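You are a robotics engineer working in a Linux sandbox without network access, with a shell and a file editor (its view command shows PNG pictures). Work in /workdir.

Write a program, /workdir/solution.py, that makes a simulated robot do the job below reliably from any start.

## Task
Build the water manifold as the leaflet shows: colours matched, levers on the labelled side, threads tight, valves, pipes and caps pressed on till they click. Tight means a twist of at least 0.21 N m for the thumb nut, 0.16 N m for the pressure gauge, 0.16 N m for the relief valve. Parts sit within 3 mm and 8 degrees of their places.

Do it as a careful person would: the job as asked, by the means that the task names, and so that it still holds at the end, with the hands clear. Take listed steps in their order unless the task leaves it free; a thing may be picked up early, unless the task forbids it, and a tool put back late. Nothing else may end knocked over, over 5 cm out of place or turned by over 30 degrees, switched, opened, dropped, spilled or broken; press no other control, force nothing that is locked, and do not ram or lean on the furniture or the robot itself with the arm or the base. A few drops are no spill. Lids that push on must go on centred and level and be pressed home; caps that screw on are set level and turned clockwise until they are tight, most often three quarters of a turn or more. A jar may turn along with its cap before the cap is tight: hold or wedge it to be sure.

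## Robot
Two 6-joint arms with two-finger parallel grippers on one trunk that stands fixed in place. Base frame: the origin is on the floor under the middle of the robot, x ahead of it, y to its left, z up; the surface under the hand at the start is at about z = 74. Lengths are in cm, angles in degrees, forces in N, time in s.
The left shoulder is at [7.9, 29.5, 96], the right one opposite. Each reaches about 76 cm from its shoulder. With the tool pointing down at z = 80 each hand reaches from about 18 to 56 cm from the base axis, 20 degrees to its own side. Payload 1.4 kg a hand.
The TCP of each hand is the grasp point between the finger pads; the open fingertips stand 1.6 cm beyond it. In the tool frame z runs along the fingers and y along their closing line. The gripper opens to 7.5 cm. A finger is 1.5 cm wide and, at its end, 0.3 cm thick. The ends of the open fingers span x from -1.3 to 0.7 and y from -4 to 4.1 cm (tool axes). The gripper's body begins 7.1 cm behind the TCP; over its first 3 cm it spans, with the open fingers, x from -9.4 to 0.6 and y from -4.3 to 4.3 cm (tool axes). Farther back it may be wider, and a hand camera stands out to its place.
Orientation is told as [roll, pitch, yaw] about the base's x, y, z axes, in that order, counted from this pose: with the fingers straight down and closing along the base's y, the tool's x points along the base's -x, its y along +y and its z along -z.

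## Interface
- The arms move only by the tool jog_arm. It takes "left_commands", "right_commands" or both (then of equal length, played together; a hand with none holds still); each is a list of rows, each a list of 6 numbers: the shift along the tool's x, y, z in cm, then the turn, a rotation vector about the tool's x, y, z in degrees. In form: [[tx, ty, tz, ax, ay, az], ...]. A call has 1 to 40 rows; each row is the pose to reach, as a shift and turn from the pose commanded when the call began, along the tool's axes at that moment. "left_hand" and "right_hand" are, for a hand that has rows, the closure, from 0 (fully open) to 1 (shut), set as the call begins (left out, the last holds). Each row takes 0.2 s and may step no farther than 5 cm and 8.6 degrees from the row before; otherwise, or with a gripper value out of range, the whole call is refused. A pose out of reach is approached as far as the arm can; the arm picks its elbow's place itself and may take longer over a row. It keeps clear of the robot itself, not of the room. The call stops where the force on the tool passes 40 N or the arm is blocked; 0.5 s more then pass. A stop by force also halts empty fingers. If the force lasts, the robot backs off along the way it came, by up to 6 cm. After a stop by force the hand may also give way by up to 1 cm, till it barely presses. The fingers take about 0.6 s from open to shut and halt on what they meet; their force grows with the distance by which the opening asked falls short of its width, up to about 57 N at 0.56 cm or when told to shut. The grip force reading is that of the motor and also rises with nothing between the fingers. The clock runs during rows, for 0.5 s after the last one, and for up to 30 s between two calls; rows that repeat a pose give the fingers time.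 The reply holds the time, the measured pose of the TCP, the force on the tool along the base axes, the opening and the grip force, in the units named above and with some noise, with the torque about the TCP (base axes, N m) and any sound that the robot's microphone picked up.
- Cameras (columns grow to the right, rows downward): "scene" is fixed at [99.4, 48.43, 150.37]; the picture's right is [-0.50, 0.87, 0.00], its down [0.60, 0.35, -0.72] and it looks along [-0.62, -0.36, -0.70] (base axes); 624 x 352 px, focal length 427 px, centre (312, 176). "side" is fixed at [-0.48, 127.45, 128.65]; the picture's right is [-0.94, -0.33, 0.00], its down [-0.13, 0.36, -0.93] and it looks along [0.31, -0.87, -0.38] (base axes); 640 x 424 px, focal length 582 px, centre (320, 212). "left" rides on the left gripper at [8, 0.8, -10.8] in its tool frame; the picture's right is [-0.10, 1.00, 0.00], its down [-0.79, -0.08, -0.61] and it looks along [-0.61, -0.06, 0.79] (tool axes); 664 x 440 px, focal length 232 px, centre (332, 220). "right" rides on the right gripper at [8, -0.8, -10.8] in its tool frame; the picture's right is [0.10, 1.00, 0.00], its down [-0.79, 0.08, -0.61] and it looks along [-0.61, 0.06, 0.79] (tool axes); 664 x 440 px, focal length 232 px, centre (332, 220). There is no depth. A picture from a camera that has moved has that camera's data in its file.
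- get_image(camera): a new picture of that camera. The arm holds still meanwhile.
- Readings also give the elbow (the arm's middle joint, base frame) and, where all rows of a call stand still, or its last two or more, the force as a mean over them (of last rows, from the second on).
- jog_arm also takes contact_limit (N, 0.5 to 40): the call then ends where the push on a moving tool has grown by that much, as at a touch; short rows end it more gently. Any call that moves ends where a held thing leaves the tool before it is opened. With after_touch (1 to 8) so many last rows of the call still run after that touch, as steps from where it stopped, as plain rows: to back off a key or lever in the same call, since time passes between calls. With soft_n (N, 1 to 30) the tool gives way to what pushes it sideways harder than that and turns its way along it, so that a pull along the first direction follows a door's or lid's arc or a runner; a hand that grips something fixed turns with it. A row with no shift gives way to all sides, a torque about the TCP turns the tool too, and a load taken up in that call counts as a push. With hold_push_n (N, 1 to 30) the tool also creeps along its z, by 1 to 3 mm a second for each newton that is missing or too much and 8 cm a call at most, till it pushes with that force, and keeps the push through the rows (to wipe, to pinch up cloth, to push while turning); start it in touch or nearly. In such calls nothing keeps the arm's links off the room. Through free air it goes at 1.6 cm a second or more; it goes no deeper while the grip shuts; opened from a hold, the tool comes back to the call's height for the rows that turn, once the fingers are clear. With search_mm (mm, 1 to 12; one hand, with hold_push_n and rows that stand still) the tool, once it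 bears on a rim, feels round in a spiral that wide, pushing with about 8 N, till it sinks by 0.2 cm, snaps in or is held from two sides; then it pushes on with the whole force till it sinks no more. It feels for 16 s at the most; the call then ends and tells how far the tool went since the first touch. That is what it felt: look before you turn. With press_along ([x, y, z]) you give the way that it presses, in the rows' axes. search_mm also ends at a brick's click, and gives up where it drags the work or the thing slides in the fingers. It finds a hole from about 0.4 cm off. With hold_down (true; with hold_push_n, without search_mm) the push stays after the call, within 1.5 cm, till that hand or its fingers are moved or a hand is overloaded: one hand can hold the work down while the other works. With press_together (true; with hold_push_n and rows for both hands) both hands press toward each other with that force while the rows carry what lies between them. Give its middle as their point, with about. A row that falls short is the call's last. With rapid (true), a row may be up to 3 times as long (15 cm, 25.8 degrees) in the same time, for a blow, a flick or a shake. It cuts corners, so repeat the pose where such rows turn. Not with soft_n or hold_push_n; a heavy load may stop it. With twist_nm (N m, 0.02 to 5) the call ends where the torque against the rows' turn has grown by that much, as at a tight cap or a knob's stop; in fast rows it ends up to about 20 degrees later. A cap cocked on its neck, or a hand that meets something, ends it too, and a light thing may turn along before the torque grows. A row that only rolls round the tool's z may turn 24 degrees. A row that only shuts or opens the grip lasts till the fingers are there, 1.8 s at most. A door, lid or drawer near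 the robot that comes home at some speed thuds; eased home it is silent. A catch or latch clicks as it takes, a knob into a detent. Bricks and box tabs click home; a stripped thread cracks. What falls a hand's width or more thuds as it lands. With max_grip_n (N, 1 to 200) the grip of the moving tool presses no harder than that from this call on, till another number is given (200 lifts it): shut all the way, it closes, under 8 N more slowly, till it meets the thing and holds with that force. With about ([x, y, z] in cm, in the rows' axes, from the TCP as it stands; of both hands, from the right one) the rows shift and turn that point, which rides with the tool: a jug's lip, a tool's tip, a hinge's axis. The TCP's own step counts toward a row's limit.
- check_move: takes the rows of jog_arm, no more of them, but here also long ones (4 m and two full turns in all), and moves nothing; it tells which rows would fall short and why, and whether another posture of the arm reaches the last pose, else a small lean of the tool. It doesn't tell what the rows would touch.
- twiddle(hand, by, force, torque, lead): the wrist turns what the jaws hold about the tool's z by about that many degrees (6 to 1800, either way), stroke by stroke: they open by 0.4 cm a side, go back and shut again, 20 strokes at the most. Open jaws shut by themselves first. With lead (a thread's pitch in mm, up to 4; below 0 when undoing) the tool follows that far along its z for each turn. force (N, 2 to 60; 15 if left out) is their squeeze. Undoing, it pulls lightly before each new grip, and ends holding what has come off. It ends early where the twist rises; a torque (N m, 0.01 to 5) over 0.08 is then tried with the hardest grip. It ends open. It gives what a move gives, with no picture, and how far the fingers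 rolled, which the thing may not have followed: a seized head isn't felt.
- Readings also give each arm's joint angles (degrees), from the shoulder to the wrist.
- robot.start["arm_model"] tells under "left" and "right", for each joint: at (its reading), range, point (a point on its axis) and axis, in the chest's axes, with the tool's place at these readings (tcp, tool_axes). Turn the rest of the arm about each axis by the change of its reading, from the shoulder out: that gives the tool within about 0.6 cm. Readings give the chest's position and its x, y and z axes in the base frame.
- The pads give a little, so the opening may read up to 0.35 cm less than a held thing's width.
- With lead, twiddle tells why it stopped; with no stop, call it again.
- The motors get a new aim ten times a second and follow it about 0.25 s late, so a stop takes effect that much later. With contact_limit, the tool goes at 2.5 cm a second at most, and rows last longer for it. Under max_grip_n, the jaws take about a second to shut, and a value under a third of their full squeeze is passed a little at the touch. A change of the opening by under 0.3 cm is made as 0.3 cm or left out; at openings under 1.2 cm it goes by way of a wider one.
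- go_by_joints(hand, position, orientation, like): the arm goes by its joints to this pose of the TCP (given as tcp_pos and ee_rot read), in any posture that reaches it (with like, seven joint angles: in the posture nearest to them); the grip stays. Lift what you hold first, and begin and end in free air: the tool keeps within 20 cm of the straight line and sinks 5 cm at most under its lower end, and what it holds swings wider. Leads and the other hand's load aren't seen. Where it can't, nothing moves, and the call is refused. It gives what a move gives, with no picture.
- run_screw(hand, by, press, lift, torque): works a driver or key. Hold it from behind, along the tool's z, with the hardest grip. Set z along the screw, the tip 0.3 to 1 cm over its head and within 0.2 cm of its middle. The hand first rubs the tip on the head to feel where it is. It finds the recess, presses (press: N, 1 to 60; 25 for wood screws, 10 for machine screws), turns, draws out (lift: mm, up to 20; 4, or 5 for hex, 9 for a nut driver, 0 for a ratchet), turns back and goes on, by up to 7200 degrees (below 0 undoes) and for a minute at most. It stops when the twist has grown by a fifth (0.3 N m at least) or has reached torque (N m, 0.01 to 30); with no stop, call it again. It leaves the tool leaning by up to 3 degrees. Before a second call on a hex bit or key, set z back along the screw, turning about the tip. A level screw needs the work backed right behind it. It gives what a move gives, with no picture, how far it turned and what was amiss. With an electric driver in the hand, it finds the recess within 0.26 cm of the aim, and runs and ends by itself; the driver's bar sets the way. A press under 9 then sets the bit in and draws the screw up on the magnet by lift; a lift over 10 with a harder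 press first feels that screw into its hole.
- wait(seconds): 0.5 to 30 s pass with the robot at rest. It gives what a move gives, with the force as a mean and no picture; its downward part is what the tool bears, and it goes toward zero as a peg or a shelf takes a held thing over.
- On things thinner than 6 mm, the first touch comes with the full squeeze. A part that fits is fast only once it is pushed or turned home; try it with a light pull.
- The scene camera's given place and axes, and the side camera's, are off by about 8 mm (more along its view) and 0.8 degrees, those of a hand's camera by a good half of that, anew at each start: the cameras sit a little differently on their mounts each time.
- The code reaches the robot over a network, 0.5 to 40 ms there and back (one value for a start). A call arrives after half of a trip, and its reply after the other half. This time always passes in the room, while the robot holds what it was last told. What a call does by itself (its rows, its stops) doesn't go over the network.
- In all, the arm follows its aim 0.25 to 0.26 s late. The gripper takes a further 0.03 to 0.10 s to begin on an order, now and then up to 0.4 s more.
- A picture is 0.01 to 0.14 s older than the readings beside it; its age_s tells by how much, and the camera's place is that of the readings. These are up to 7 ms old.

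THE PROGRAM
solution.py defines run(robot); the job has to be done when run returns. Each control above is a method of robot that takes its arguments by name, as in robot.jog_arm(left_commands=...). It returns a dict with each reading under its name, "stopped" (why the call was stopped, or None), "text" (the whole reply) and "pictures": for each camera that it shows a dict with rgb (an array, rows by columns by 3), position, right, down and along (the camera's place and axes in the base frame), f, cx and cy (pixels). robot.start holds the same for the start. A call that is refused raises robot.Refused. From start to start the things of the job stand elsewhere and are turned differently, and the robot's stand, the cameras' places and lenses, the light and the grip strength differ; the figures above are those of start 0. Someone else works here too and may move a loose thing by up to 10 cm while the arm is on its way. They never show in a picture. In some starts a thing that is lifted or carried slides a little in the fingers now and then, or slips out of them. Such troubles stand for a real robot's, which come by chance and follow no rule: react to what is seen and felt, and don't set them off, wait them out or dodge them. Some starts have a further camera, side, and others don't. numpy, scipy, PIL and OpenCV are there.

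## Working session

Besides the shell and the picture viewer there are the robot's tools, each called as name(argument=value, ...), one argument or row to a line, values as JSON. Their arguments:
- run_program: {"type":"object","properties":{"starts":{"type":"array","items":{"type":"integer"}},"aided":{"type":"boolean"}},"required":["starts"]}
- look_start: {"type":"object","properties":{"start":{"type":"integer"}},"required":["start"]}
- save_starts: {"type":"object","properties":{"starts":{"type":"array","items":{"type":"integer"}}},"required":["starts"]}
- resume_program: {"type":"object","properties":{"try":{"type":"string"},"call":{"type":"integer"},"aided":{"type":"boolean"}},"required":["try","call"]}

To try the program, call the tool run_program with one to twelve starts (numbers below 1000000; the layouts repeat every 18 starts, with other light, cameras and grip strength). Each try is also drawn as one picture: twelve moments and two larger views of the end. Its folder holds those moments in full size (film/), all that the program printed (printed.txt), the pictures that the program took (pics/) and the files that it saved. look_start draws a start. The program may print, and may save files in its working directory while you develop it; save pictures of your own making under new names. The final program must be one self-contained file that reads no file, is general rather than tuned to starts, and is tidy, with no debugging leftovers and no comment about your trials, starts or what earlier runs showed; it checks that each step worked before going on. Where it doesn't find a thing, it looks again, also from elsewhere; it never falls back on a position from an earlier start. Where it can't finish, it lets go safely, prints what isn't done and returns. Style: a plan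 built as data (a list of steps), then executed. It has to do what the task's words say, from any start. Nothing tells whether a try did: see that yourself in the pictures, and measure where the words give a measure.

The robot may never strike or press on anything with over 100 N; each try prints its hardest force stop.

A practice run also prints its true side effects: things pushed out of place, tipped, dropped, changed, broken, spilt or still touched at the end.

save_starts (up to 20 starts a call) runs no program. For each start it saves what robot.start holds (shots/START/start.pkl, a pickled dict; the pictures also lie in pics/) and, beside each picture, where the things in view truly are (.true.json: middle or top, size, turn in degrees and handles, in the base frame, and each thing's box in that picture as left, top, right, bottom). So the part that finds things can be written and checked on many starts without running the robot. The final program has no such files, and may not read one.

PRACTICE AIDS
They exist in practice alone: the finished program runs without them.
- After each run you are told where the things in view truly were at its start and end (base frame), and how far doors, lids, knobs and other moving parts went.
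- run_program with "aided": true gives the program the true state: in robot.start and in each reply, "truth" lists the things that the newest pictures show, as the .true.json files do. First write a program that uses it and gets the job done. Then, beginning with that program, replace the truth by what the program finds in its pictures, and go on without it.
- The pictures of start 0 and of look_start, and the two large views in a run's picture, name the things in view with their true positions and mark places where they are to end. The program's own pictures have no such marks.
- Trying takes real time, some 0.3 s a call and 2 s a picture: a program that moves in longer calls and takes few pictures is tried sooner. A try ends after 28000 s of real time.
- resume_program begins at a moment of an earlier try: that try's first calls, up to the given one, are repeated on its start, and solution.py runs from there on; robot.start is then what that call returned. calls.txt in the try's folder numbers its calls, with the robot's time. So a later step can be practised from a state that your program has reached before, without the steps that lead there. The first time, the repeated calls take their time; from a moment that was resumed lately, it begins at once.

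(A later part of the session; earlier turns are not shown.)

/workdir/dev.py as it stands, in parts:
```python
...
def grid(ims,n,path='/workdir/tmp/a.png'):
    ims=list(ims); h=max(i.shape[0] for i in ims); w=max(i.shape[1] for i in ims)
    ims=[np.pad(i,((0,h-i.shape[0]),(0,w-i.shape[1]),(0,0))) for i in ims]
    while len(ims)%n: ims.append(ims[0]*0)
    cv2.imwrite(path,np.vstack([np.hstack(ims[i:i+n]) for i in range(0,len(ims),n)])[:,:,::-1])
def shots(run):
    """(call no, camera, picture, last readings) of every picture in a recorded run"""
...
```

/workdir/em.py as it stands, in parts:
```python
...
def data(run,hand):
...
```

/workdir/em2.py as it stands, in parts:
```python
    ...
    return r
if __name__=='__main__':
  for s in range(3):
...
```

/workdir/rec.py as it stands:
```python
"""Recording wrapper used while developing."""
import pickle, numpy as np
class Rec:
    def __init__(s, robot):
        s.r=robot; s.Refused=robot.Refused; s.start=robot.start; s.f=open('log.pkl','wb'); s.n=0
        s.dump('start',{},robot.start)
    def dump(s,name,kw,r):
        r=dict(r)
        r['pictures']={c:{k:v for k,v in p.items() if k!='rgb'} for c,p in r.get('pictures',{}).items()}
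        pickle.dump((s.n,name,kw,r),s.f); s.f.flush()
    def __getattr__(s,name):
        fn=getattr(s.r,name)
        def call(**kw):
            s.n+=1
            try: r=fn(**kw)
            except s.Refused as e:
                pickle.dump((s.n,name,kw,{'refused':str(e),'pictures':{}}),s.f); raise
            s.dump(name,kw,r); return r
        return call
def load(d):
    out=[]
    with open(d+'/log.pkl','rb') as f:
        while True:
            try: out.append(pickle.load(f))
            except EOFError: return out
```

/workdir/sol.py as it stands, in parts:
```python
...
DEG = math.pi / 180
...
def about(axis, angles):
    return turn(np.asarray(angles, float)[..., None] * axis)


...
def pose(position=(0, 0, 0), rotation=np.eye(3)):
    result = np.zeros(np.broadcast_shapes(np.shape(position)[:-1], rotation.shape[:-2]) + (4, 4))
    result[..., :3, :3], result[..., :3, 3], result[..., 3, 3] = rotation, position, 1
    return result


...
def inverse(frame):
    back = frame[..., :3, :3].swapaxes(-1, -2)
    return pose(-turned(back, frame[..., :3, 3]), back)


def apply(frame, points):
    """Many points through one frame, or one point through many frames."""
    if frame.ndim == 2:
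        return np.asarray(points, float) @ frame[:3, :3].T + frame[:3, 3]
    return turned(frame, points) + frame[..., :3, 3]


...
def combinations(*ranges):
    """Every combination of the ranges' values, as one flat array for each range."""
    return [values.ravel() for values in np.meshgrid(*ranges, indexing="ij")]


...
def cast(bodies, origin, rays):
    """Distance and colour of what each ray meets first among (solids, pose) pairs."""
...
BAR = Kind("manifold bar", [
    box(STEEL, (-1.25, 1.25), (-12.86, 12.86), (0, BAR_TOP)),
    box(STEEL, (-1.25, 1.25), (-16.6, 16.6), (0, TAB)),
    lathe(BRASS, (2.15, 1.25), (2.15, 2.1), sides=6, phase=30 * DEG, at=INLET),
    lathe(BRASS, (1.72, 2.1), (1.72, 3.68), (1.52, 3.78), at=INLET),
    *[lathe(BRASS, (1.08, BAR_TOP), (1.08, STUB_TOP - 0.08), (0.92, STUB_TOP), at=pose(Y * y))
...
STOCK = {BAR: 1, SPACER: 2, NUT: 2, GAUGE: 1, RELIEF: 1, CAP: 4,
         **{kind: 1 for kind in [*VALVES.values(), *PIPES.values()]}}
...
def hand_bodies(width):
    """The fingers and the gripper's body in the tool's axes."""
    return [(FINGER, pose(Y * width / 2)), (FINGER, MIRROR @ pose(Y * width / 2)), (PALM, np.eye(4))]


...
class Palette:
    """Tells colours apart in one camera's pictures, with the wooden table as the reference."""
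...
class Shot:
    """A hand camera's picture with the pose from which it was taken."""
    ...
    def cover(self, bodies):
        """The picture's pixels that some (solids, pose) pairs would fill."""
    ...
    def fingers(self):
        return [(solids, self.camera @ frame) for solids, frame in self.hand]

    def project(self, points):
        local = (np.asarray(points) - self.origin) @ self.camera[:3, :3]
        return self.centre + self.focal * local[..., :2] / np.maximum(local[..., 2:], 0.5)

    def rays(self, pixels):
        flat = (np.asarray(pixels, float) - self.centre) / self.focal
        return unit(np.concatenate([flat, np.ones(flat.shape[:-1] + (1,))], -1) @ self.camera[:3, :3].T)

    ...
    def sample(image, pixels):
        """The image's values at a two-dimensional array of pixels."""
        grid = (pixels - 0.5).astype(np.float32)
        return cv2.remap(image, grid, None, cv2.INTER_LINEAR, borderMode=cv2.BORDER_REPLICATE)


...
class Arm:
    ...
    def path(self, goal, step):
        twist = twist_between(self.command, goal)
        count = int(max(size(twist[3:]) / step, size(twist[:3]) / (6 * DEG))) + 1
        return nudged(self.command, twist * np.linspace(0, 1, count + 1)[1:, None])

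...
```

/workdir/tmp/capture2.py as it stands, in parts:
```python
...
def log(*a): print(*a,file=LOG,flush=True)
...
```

run_program(
  starts=[20,21,22,23,24,27,29],
  aided=true,
)

```text
start 20: the program did not end by itself; ended at 169 s after 119 calls; force stops 0; side effects: none; picture: runs/011_start20/film.png
truly, at the start (base frame, cm): mounting plate middle [45.5, 9.0, 76.7], turned -90.0 degrees; manifold bar middle [28.1, 7.8, 76.1], turned -96.0 degrees; spacer sleeve middle [30.0, 39.3, 75.5], turned -118.0 degrees; spacer sleeve middle [36.3, 43.0, 75.5], turned -61.0 degrees; thumb nut middle [39.5, 55.4, 74.8], turned -109.0 degrees; thumb nut middle [39.0, 35.5, 75.2], turned -90.0 degrees; blue lever valve middle [43.3, 49.5, 75.4], turned 137.0 degrees; blue pipe middle [48.5, -20.7, 77.8], turned -90.0 degrees; test cap middle [41.0, -15.1, 75.5], turned -90.0 degrees; red lever valve middle [51.2, 45.1, 75.4], turned -177.0 degrees; red pipe middle [35.5, -34.2, 75.3], turned -87.0 degrees; test cap middle [35.4, -29.9, 75.5], turned -6.0 degrees; white lever valve middle [59.7, 39.4, 75.0], turned -125.0 degrees; white pipe middle [48.5, -15.1, 77.8], turned -90.0 degrees; test cap middle [43.9, -29.6, 75.5], turned 58.0 degrees; green lever valve middle [43.0, 43.2, 75.4], turned -80.0 degrees
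truly, at the end (base frame, cm): mounting plate middle [45.5, 9.0, 76.7], turned -90.0 degrees; manifold bar middle [28.1, 7.8, 76.1], turned -96.0 degrees; spacer sleeve middle [30.0, 39.3, 75.5], turned -118.0 degrees; spacer sleeve middle [36.3, 43.0, 75.5], turned -61.0 degrees; thumb nut middle [39.5, 55.4, 74.8], turned -109.0 degrees; thumb nut middle [39.0, 35.5, 75.2], turned -90.0 degrees; blue lever valve middle [43.3, 49.5, 75.4], turned 137.0 degrees; blue pipe middle [48.5, -20.7, 77.8], turned -90.0 degrees; test cap middle [41.0, -15.1, 75.5], turned -90.0 degrees; red lever valve middle [51.2, 45.1, 75.4], turned -177.0 degrees; red pipe middle [35.5, -34.2, 75.3], turned -87.0 degrees; test cap middle [35.4, -29.9, 75.5], turned -6.0 degrees; white lever valve middle [59.7, 39.4, 75.0], turned -125.0 degrees; white pipe middle [48.5, -15.1, 77.8], turned -90.0 degrees; test cap middle [43.9, -29.6, 75.5], turned 58.0 degrees; green lever valve middle [43.0, 43.2, 75.4], turned -80.0 degrees

start 21: the program ran to its end; ended at 195 s after 137 calls; force stops 0; side effects: none; picture: runs/011_start21/film.png
truly, at the start (base frame, cm): mounting plate middle [35.5, -6.0, 76.7], turned -90.0 degrees; manifold bar middle [19.6, -5.0, 76.1], turned -90.0 degrees; spacer sleeve middle [24.5, 43.0, 75.1], turned -113.0 degrees; spacer sleeve middle [26.1, 25.8, 75.5], turned 10.0 degrees; thumb nut middle [28.0, 34.1, 75.2], turned -22.0 degrees; thumb nut middle [29.0, 20.5, 75.2], turned -90.0 degrees; blue lever valve middle [46.8, 27.7, 75.0], turned 95.0 degrees; blue pipe middle [38.5, -35.7, 77.8], turned -90.0 degrees; test cap middle [26.7, -44.8, 75.5], turned -115.0 degrees; red lever valve middle [37.5, 34.9, 76.9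], turned -90.0 degrees; red pipe middle [22.8, -54.2, 74.9], turned -87.0 degrees; test cap middle [31.0, -35.7, 75.5], turned -90.0 degrees; white lever valve middle [37.5, 18.1, 76.9], turned -90.0 degrees; white pipe middle [38.5, -30.1, 77.8], turned -90.0 degrees; test cap middle [31.6, -45.1, 75.5], turned 19.0 degrees; green lever valve middle [39.0, 30.3, 76.9], turned -71.0 degrees
truly, at the end (base frame, cm): mounting plate middle [35.5, -6.0, 76.7], turned -90.0 degrees; manifold bar middle [19.6, -5.0, 76.1], turned -90.0 degrees; spacer sleeve middle [24.5, 43.0, 75.1], turned -113.0 degrees; spacer sleeve middle [26.1, 25.8, 75.5], turned 10.0 degrees; thumb nut middle [28.0, 34.1, 75.2], turned -22.0 degrees; thumb nut middle [29.0, 20.5, 75.2], turned -90.0 degrees; blue lever valve middle [46.8, 27.7, 75.0], turned 95.0 degrees; blue pipe middle [38.5, -35.7, 77.8], turned -90.0 degrees; test cap middle [26.7, -44.8, 75.5], turned -115.0 degrees; red lever valve middle [37.5, 34.9, 76.9], turned -90.0 degrees; red pipe middle [22.8, -54.2, 74.9], turned -87.0 degrees; test cap middle [31.0, -35.7, 75.5], turned -90.0 degrees; white lever valve middle [37.5, 18.1, 76.9], turned -90.0 degrees; white pipe middle [38.5, -30.1, 77.8], turned -90.0 degrees; test cap middle [31.6, -45.1, 75.5], turned 19.0 degrees; green lever valve middle [39.0, 30.3, 76.9], turned -71.0 degrees

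start 22: the program ran to its end; ended at 199 s after 137 calls; force stops 0; side effects: none; picture: runs/011_start22/film.png
truly, at the start (base frame, cm): mounting plate middle [35.5, -1.0, 76.7], turned -90.0 degrees; manifold bar middle [18.4, -1.0, 76.1], turned -91.0 degrees; spacer sleeve middle [20.2, 26.5, 75.5], turned -2.0 degrees; spacer sleeve middle [23.8, 33.7, 75.5], turned 100.0 degrees; thumb nut middle [29.0, 46.8, 74.8], turned -33.0 degrees; thumb nut middle [31.5, 34.2, 75.2], turned 156.0 degrees; blue lever valve middle [49.8, 32.4, 75.0], turned 39.0 degrees; blue pipe middle [38.5, -30.7, 77.8], turned -90.0 degrees; test cap middle [31.0, -25.1, 75.5], turned -90.0 degrees; red lever valve middle [46.5, 42.4, 75.0], turned -7.0 degrees; red pipe middle [28.3, -52.0, 74.9], turned 96.0 degrees; test cap middle [31.0, -30.7, 75.5], turned -90.0 degrees; white lever valve middle [46.5, 23.8, 75.0], turned -160.0 degrees; white pipe middle [38.5, -25.1, 77.8], turned -90.0 degrees; test cap middle [18.0, -40.0, 75.5], turned 147.0 degrees; green lever valve middle [40.3, 31.4, 75.4], turned -138.0 degrees
truly, at the end (base frame, cm): mounting plate middle [35.5, -1.0, 76.7], turned -90.0 degrees; manifold bar middle [18.4, -1.0, 76.1], turned -91.0 degrees; spacer sleeve middle [20.2, 26.5, 75.5], turned -2.0 degrees; spacer sleeve middle [23.8, 33.7, 75.5], turned 100.0 degrees; thumb nut middle [29.0, 46.8, 74.8], turned -33.0 degrees; thumb nut middle [31.5, 34.2, 75.2], turned 156.0 degrees; blue lever valve middle [49.8, 32.4, 75.0], turned 39.0 degrees; blue pipe middle [38.5, -30.7, 77.8], turned -90.0 degrees; test cap middle [31.0, -25.1, 75.5], turned -90.0 degrees; red lever valve middle [46.5, 42.4, 75.0], turned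 -7.0 degrees; red pipe middle [28.3, -52.0, 74.9], turned 96.0 degrees; test cap middle [31.0, -30.7, 75.5], turned -90.0 degrees; white lever valve middle [46.5, 23.8, 75.0], turned -160.0 degrees; white pipe middle [38.5, -25.1, 77.8], turned -90.0 degrees; test cap middle [18.0, -40.0, 75.5], turned 147.0 degrees; green lever valve middle [40.3, 31.4, 75.4], turned -138.0 degrees

start 23: the program ran to its end; ended at 205 s after 137 calls; force stops 0; side effects: none; picture: runs/011_start23/film.png
truly, at the start (base frame, cm): mounting plate middle [35.5, 9.0, 76.7], turned -90.0 degrees; manifold bar middle [21.0, 7.7, 76.1], turned -95.0 degrees; spacer sleeve middle [24.7, 46.1, 75.5], turned 42.0 degrees; spacer sleeve middle [18.1, 47.4, 75.5], turned -154.0 degrees; thumb nut middle [15.6, 56.9, 74.8], turned -54.0 degrees; thumb nut middle [18.6, 40.2, 75.2], turned -75.0 degrees; blue lever valve middle [40.7, 42.8, 75.4], turned 57.0 degrees; blue pipe middle [38.5, -20.7, 77.8], turned -90.0 degrees; test cap middle [33.1, -29.6, 75.5], turned 39.0 degrees; red lever valve middle [46.5, 53.3, 75.0], turned 2.0 degrees; red pipe middle [29.2, -39.7, 74.9], turned 45.0 degrees; test cap middle [31.0, -20.7, 75.5], turned -90.0 degrees; white lever valve middle [47.1, 39.2, 75.0], turned -73.0 degrees; white pipe middle [38.5, -15.1, 77.8], turned -90.0 degrees; test cap middle [24.1, -21.3, 75.5], turned -11.0 degrees; green lever valve middle [34.9, 46.4, 75.4], turned 9.0 degrees
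truly, at the end (base frame, cm): mounting plate middle [35.5, 9.0, 76.7], turned -90.0 degrees; manifold bar middle [21.0, 7.7, 76.1], turned -95.0 degrees; spacer sleeve middle [24.7, 46.1, 75.5], turned 42.0 degrees; spacer sleeve middle [18.1, 47.4, 75.5], turned -154.0 degrees; thumb nut middle [15.6, 56.9, 74.8], turned -54.0 degrees; thumb nut middle [18.6, 40.2, 75.2], turned -75.0 degrees; blue lever valve middle [40.7, 42.8, 75.4], turned 57.0 degrees; blue pipe middle [38.5, -20.7, 77.8], turned -90.0 degrees; test cap middle [33.1, -29.6, 75.5], turned 39.0 degrees; red lever valve middle [46.5, 53.3, 75.0], turned 2.0 degrees; red pipe middle [29.2, -39.7, 74.9], turned 45.0 degrees; test cap middle [31.0, -20.7, 75.5], turned -90.0 degrees; white lever valve middle [47.1, 39.2, 75.0], turned -73.0 degrees; white pipe middle [38.5, -15.1, 77.8], turned -90.0 degrees; test cap middle [24.1, -21.3, 75.5], turned -11.0 degrees; green lever valve middle [34.9, 46.4, 75.4], turned 9.0 degrees

start 24: the program ran to its end; ended at 204 s after 139 calls; force stops 0; side effects: none; picture: runs/011_start24/film.png
truly, at the start (base frame, cm): mounting plate middle [45.5, 14.0, 76.7], turned -90.0 degrees; manifold bar middle [31.5, 13.2, 76.1], turned -89.0 degrees; spacer sleeve middle [40.2, 62.9, 75.1], turned -25.0 degrees; spacer sleeve middle [39.4, 47.9, 75.5], turned 24.0 degrees; thumb nut middle [32.1, 62.8, 74.8], turned 7.0 degrees; thumb nut middle [39.0, 40.5, 75.2], turned -90.0 degrees; blue lever valve middle [47.5, 43.7, 76.9], turned -90.0 degrees; blue pipe middle [48.5, -15.7, 77.8], turned -90.0 degrees; test cap middle [28.3, -18.8, 75.5], turned 64.0 degrees; red lever valve middle [44.0, 55.7, 75.4], turned -68.0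 degrees; red pipe middle [55.9, -30.6, 74.9], turned -22.0 degrees; test cap middle [33.6, -14.7, 75.5], turned 93.0 degrees; white lever valve middle [47.5, 38.1, 76.9], turned -90.0 degrees; white pipe middle [52.1, -23.7, 75.3], turned -176.0 degrees; test cap middle [30.0, -24.9, 75.5], turned 118.0 degrees; green lever valve middle [56.9, 46.0, 75.0], turned -26.0 degrees
truly, at the end (base frame, cm): mounting plate middle [45.5, 14.0, 76.7], turned -90.0 degrees; manifold bar middle [31.5, 13.2, 76.1], turned -89.0 degrees; spacer sleeve middle [40.2, 62.9, 75.1], turned -25.0 degrees; spacer sleeve middle [39.4, 47.9, 75.5], turned 24.0 degrees; thumb nut middle [32.1, 62.8, 74.8], turned 7.0 degrees; thumb nut middle [39.0, 40.5, 75.2], turned -90.0 degrees; blue lever valve middle [47.5, 43.7, 76.9], turned -90.0 degrees; blue pipe middle [48.5, -15.7, 77.8], turned -90.0 degrees; test cap middle [28.3, -18.8, 75.5], turned 64.0 degrees; red lever valve middle [44.0, 55.7, 75.4], turned -68.0 degrees; red pipe middle [55.9, -30.6, 74.9], turned -22.0 degrees; test cap middle [33.6, -14.7, 75.5], turned 93.0 degrees; white lever valve middle [47.5, 38.1, 76.9], turned -90.0 degrees; white pipe middle [52.1, -23.7, 75.3], turned -176.0 degrees; test cap middle [30.0, -24.9, 75.5], turned 118.0 degrees; green lever valve middle [56.9, 46.0, 75.0], turned -26.0 degrees

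start 27: the program did not end by itself; ended at 139 s after 102 calls; force stops 0; side effects: none; picture: runs/011_start27/film.png
truly, at the start (base frame, cm): mounting plate middle [35.5, -6.0, 76.7], turned -90.0 degrees; manifold bar middle [19.6, -6.5, 76.1], turned -88.0 degrees; spacer sleeve middle [19.2, 29.8, 75.5], turned 138.0 degrees; spacer sleeve middle [21.5, 20.5, 75.5], turned -90.0 degrees; thumb nut middle [26.8, 34.5, 75.2], turned 131.0 degrees; thumb nut middle [26.9, 27.6, 75.2], turned 153.0 degrees; blue lever valve middle [40.2, 37.3, 76.9], turned 115.0 degrees; blue pipe middle [38.5, -35.7, 77.8], turned -90.0 degrees; test cap middle [31.0, -30.1, 75.5], turned -90.0 degrees; red lever valve middle [46.1, 30.4, 75.0], turned -174.0 degrees; red pipe middle [33.3, -47.0, 75.3], turned -114.0 degrees; test cap middle [47.5, -44.2, 75.1], turned 162.0 degrees; white lever valve middle [37.5, 18.1, 76.9], turned -90.0 degrees; white pipe middle [38.5, -30.1, 77.8], turned -90.0 degrees; test cap middle [31.0, -41.3, 75.5], turned -90.0 degrees; green lever valve middle [32.6, 29.1, 75.4], turned 105.0 degrees
truly, at the end (base frame, cm): mounting plate middle [35.5, -6.0, 76.7], turned -90.0 degrees; manifold bar middle [19.6, -6.5, 76.1], turned -88.0 degrees; spacer sleeve middle [19.2, 29.8, 75.5], turned 138.0 degrees; spacer sleeve middle [21.5, 20.5, 75.5], turned -90.0 degrees; thumb nut middle [26.8, 34.5, 75.2], turned 131.0 degrees; thumb nut middle [26.9, 27.6, 75.2], turned 153.0 degrees; blue lever valve middle [40.2, 37.3, 76.9], turned 115.0 degrees; blue pipe middle [38.5, -35.7, 77.8], turned -90.0 degrees; test cap middle [31.0, -30.1, 75.5], turned -90.0 degrees; red lever valve middle [46.1, 30.4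, 75.0], turned -174.0 degrees; red pipe middle [33.3, -47.0, 75.3], turned -114.0 degrees; test cap middle [47.5, -44.2, 75.1], turned 162.0 degrees; white lever valve middle [37.5, 18.1, 76.9], turned -90.0 degrees; white pipe middle [38.5, -30.1, 77.8], turned -90.0 degrees; test cap middle [31.0, -41.3, 75.5], turned -90.0 degrees; green lever valve middle [32.6, 29.1, 75.4], turned 105.0 degrees

start 29: the program ran to its end; ended at 211 s after 138 calls; force stops 0; side effects: none; picture: runs/011_start29/film.png
truly, at the start (base frame, cm): mounting plate middle [50.5, 4.0, 76.7], turned -90.0 degrees; manifold bar middle [36.1, 3.4, 76.1], turned -91.0 degrees; spacer sleeve middle [36.3, 46.8, 75.5], turned 93.0 degrees; spacer sleeve middle [31.6, 52.1, 75.1], turned -19.0 degrees; thumb nut middle [34.3, 36.7, 75.2], turned -156.0 degrees; thumb nut middle [40.0, 53.2, 74.8], turned 59.0 degrees; blue lever valve middle [48.5, 45.7, 75.4], turned -112.0 degrees; blue pipe middle [61.5, -34.2, 74.9], turned 13.0 degrees; test cap middle [46.0, -20.1, 75.5], turned -90.0 degrees; red lever valve middle [62.0, 31.5, 75.0], turned -19.0 degrees; red pipe middle [40.0, -39.1, 75.3], turned -85.0 degrees; test cap middle [34.4, -28.9, 75.5], turned -4.0 degrees; white lever valve middle [52.5, 28.1, 76.9], turned -90.0 degrees; white pipe middle [53.5, -20.1, 77.8], turned -90.0 degrees; test cap middle [56.0, -36.0, 75.5], turned 128.0 degrees; green lever valve middle [56.7, 41.5, 75.5], turned -9.0 degrees
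truly, at the end (base frame, cm): mounting plate middle [50.5, 4.0, 76.7], turned -90.0 degrees; manifold bar middle [36.1, 3.4, 76.1], turned -91.0 degrees; spacer sleeve middle [36.3, 46.8, 75.5], turned 93.0 degrees; spacer sleeve middle [31.6, 52.1, 75.1], turned -19.0 degrees; thumb nut middle [34.3, 36.7, 75.2], turned -156.0 degrees; thumb nut middle [40.0, 53.2, 74.8], turned 59.0 degrees; blue lever valve middle [48.5, 45.7, 75.4], turned -112.0 degrees; blue pipe middle [61.5, -34.2, 74.9], turned 13.0 degrees; test cap middle [46.0, -20.1, 75.5], turned -90.0 degrees; red lever valve middle [62.0, 31.5, 75.0], turned -19.0 degrees; red pipe middle [40.0, -39.1, 75.3], turned -85.0 degrees; test cap middle [34.4, -28.9, 75.5], turned -4.0 degrees; white lever valve middle [52.5, 28.1, 76.9], turned -90.0 degrees; white pipe middle [53.5, -20.1, 77.8], turned -90.0 degrees; test cap middle [56.0, -36.0, 75.5], turned 128.0 degrees; green lever valve middle [56.7, 41.5, 75.5], turned -9.0 degrees
```

```bash
cd /workdir; tail -c 600 runs/011_start20/printed.txt; ls runs/011_start20 runs/011_start27; tail -2 runs/011_start27/calls.txt | cut -c1-200; dmesg 2>/dev/null | tail -3 | cut -c1-220; grep -h -e 'plate in' -e Error -e Trouble runs/011_*/dbg.txt
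```

```text
runs/011_start20:
calls.txt
dbg.txt
film
film.png
log.pkl
pics
printed.txt
solution.py

runs/011_start27:
calls.txt
dbg.txt
film
film.png
log.pkl
pics
printed.txt
solution.py
101 134.3 s get_image
102 138.7 s jog_arm
plate in base [45.33 10.52] 1.9878981418783186 [45.5, 9.0, 76.7]
plate in base [36.29 -5.68] 0.2791890270418715 [35.5, -6.0, 76.7]
plate in base [35.91 -0.33] 1.2663642371969237 [35.5, -1.0, 76.7]
plate in base [35.84  9.15] 0.487831238622625 [35.5, 9.0, 76.7]
plate in base [45.8  13.39] -0.9475375509437759 [45.5, 14.0, 76.7]
plate in base [35.48 -5.91] -0.16540739242692187 [35.5, -6.0, 76.7]
plate in base [50.3  3.3] -0.8522305816594332 [50.5, 4.0, 76.7]
```

```bash
cd /workdir
cat > data.py <<'E'
"""offline picture sets"""
import pickle,glob,numpy as np
from sol import *
np.set_printoptions(precision=2,suppress=True,linewidth=170)
RUNS=sorted(glob.glob('/workdir/runs/01[01]_*/saved.pkl'))
BYNAME={k.name:k for k in STOCK}
def load(f):
    D=pickle.load(open(f,'rb')); t=D['truth']; G=D['plate']@inverse(pose([*t[0]['centre'][:2],74])); D['G']=G; D['true']=[]
    for x in t[1:]:
        k=BYNAME[x['name']]; c=np.array(x['centre']); F=None
        if x['tilt']<5:
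            R=about(Z,(x['yaw']+90)*DEG); off=.54 if 'lever' in k.name else 1.27 if k is BAR else 0
            F=G@pose(c+R@[off,0,0]-Z*(c[2]-x['foot_top_z'][0]),R)
        D['true'].append((k,apply(G,c),F,x))
    return D
def mkshot(D,rec,palette):
    t,s,rgb,cam,w,told=rec
    hand=[(solids,inverse(D['lens'][s])@frame) for solids,frame in hand_bodies(w)]
    return Shot(dict(rgb=rgb,f=232.4,cx=332,cy=220),cam.copy(),palette,hand,told)
E
cat > tmp/c1.py <<'E'
from data import *
for f in RUNS:
    D=load(f)
    for side in('left','right'):
        W=[]
        for r in D['shots']:
            if r[1]!=side: continue
            sh=mkshot(D,r,Palette(r[2])); xs,ys=combinations(np.arange(-18,10,.5),np.arange(-50,50,.5)); q=sh.project(apply(D['plate'],np.c_[xs,ys,0*xs]))[None]
            ok=sh.sample(sh.open,q)[0]>.99; c=sh.sample(sh.rgb,q)[0][ok]; c=c[c[:,0]>1.3*c[:,2]]; W.append(np.median(c,0))
        W=np.array(W); print(f[-18:-10],side,np.median(W,0),'R range',np.percentile(W[:,0],[0,25,75,100]),'sd ratios',np.log(W[:,1:]/W[:,:1]).std(0))
E
./py tmp/c1.py
```

```text
0_start1 left [164.2  119.62  78.23] R range [137.28 154.15 171.88 190.25] sd ratios [0.01 0.03]
0_start1 right [137.81 107.42  73.25] R range [123.56 131.85 147.57 152.86] sd ratios [0.01 0.02]
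_start26 left [127.75 106.86  78.46] R range [107.72 120.78 134.65 148.38] sd ratios [0.01 0.03]
_start26 right [160.89 127.68  92.54] R range [134.76 158.54 163.48 167.23] sd ratios [0.01 0.03]
0_start7 left [164.   131.24  89.  ] R range [139.72 155.52 169.22 186.25] sd ratios [0.01 0.02]
0_start7 right [166.   134.53  92.13] R range [149.22 160.89 170.11 175.3 ] sd ratios [0.01 0.03]
_start21 left [186.97 147.27 102.18] R range [150.17 172.91 193.13 201.63] sd ratios [0.01 0.02]
_start21 right [181.67 142.83 102.12] R range [161.04 172.49 187.45 201.29] sd ratios [0.01 0.02]
_start22 left [162.33 130.1   87.84] R range [139.91 158.49 168.   179.43] sd ratios [0.   0.02]
_start22 right [165.25 127.49  87.96] R range [137.33 153.21 171.07 179.  ] sd ratios [0.01 0.03]
_start23 left [167.52 135.99  93.23] R range [146.88 157.79 175.11 195.12] sd ratios [0.01 0.02]
_start23 right [163.5  125.53  84.01] R range [143.04 154.62 170.1  189.55] sd ratios [0.01 0.02]
_start24 left [184.23 151.74 108.39] R range [171.71 180.34 191.91 208.61] sd ratios [0.   0.02]
_start24 right [183.22 148.75 107.24] R range [169.15 178.   193.58 220.79] sd ratios [0.01 0.03]
_start29 left [153.88 136.44 100.17] R range [141.06 149.3  168.15 175.49] sd ratios [0.01 0.02]
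_start29 right [168.65 137.16  97.3 ] R range [141.35 157.66 170.66 179.72] sd ratios [0.01 0.02]
```

```bash
cd /workdir && cat > colours.py <<'E'
"""offline: collect labelled pixels and fit the colour table"""
from data import *
import sys,os
rng=np.random.default_rng(0)
class Null:
    def odds(s,rgb): return None
def woodref(D,side):
    W=[]
    for r in D['shots']:
        if r[1]!=side or r[0]!='cal': continue
        sh=mkshot(D,r,Null()); xs,ys=combinations(np.arange(-18,10,.5),np.arange(-50,50,.5)); q=sh.project(apply(D['plate'],np.c_[xs,ys,0*xs]))[None]
        ok=sh.sample(sh.open,q)[0]>.99; c=sh.sample(sh.rgb,q)[0][ok]; W.append(c[c[:,0]>1.3*c[:,2]])
    return np.median(np.vstack(W),0)
def feats(rgb,wood):
    l=np.log(rgb+6.)-np.log(wood+6.); return np.stack([l[...,0],l[...,1]-l[...,0],l[...,2]-l[...,0]],-1)
def collect(D,bodies,unknown,full):
    out=[]; wood={s:woodref(D,s) for s in('left','right')}
    for r in D['shots']:
        sh=mkshot(D,r,Null()); F=feats(cv2.GaussianBlur(sh.rgb,(0,0),.6),wood[r[1]])
        allb=bodies+[(PLATE+STUDS,D['plate'])]
        m=cv2.dilate(sh.cover(bodies),np.ones((3,3)))*sh.open; v,u=np.nonzero(m)
        lab=np.full(m.shape,-1); dep,col=cast(allb+[(TRUNK,D['G'])],sh.origin,sh.rays(np.c_[u,v]+.5)); hit=np.isfinite(dep)
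        dep2=cast([(TRUNK,D['G'])],sh.origin,sh.rays(np.c_[u,v]+.5))[0]; hit&=dep<np.minimum(dep2,42); lab[v[hit],u[hit]]=col[hit]
        blocked=cv2.dilate(np.maximum(sh.cover(unknown),sh.cover([(TRUNK,D['G'])])),np.ones((5,5)))
        pl=sh.cover([(PLATE,D['plate'])])*(1-cv2.dilate(sh.cover(bodies+[(STUDS,D['plate'])]),np.ones((5,5))))*sh.open; lab[pl>0]=GREY
        tb=sh.cover([([box(0,(x,x+4),(y,y+8),(-.01,0)) for x in range(-22,10,4) for y in range(-56 if full else -16,56,8)],D['plate'])])
        lab[(tb*(1-cv2.dilate(sh.cover(allb),np.ones((7,7))))*sh.open)>0]=WOOD
        lab[blocked>0]=-1
        fg=sh.cover([(s[:2],f) for s,f in sh.fingers()[:2]]); 
        for c in range(11):
            mk=cv2.erode((lab==c).astype('u1'),np.ones((3,3) if c in(RED,GREEN,BLUE,WHITE,COPPER) else (5,5)))>0; p=F[mk]
            if c==BLACK: q=F[cv2.erode(fg,np.ones((5,5)))>0]; p=np.vstack([p,q[rng.choice(len(q),100)]])
            if len(p): p=p[rng.choice(len(p),min(len(p),1500 if c==WOOD else 500),replace=False)]; out.append(np.c_[p,np.full(len(p),c)])
    return np.vstack(out)
def gmm(x,k,floor=np.diag([.08,.02,.03])**2):
    x=x[rng.choice(len(x),min(len(x),15000),replace=False)]
    order=np.argsort(x[:,0]); R=np.zeros((len(x),k)); R[order,np.arange(len(x))*k//len(x)]=1
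    for it in range(60):
        w=R.sum(0); mu=R.T@x/w[:,None]; C=[((x-m).T*r)@(x-m)/ww+floor for m,r,ww in zip(mu,R.T,w)]; w=w/w.sum()
        L=np.array([ww*np.exp(-.5*dot((x-m)@np.linalg.inv(c),x-m))/np.sqrt(np.linalg.det(c))/15.75 for ww,m,c in zip(w,mu,C)]).T
        R=L/(L.sum(1,keepdims=True)+(.004*np.median(L.sum(1))))
    return w,mu,C
NAMES='WOOD BRASS BLACK RED GREEN BLUE WHITE GREY STEEL COPPER YELLOW'.split()
def plot(P):
    pal=[(200,150,100),(255,200,0),(0,0,0),(255,0,0),(0,180,0),(0,0,255),(255,0,255),(120,120,120),(0,220,220),(160,60,0),(150,150,0)]
    ims=[np.full((600,660,3),255,'u1') for _ in range(2)]; P=P[rng.permutation(len(P))]
    for c in range(11):
        for p in P[P[:,3]==c][:4000]:
            for im,(a,b) in zip(ims,((330+p[2]*200,200-p[0]*170),(330+p[2]*200,330-p[1]*200))):
                if 0<=a<660 and 0<=b<600: im[int(b),int(a)]=pal[c]
    import dev; dev.grid(ims,2)
if __name__=='__main__':
    P=[]
    for f in RUNS:
        D=load(f); ff=f.replace('saved','found')
        if os.path.exists(ff):
            bodies=[(BYNAME[n].solids,F) for n,F in pickle.load(open(ff,'rb'))]; P.append(collect(D,bodies,[],True))
        else:
            bodies=[(k.solids,F) for k,c,F,x in D['true'] if F is not None]
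            unknown=[([box(0,(-3.5,3.5),(-3.5,3.5),(-1,1.5))],pose(c)) for k,c,F,x in D['true'] if F is None]
            P.append(collect(D,bodies,unknown,False))
    P=np.vstack(P); np.save('tmp/pix.npy',P); print([(n,int((P[:,3]==c).sum())) for c,n in enumerate(NAMES)]); plot(P)
E
time ./py colours.py
```

```text
[('WOOD', 444856), ('BRASS', 125615), ('BLACK', 114779), ('RED', 2397), ('GREEN', 2743), ('BLUE', 48967), ('WHITE', 50453), ('GREY', 135411), ('STEEL', 72420), ('COPPER', 53204), ('YELLOW', 0)]
real	0m13.116s
user	0m12.732s
sys	0m0.348s
```

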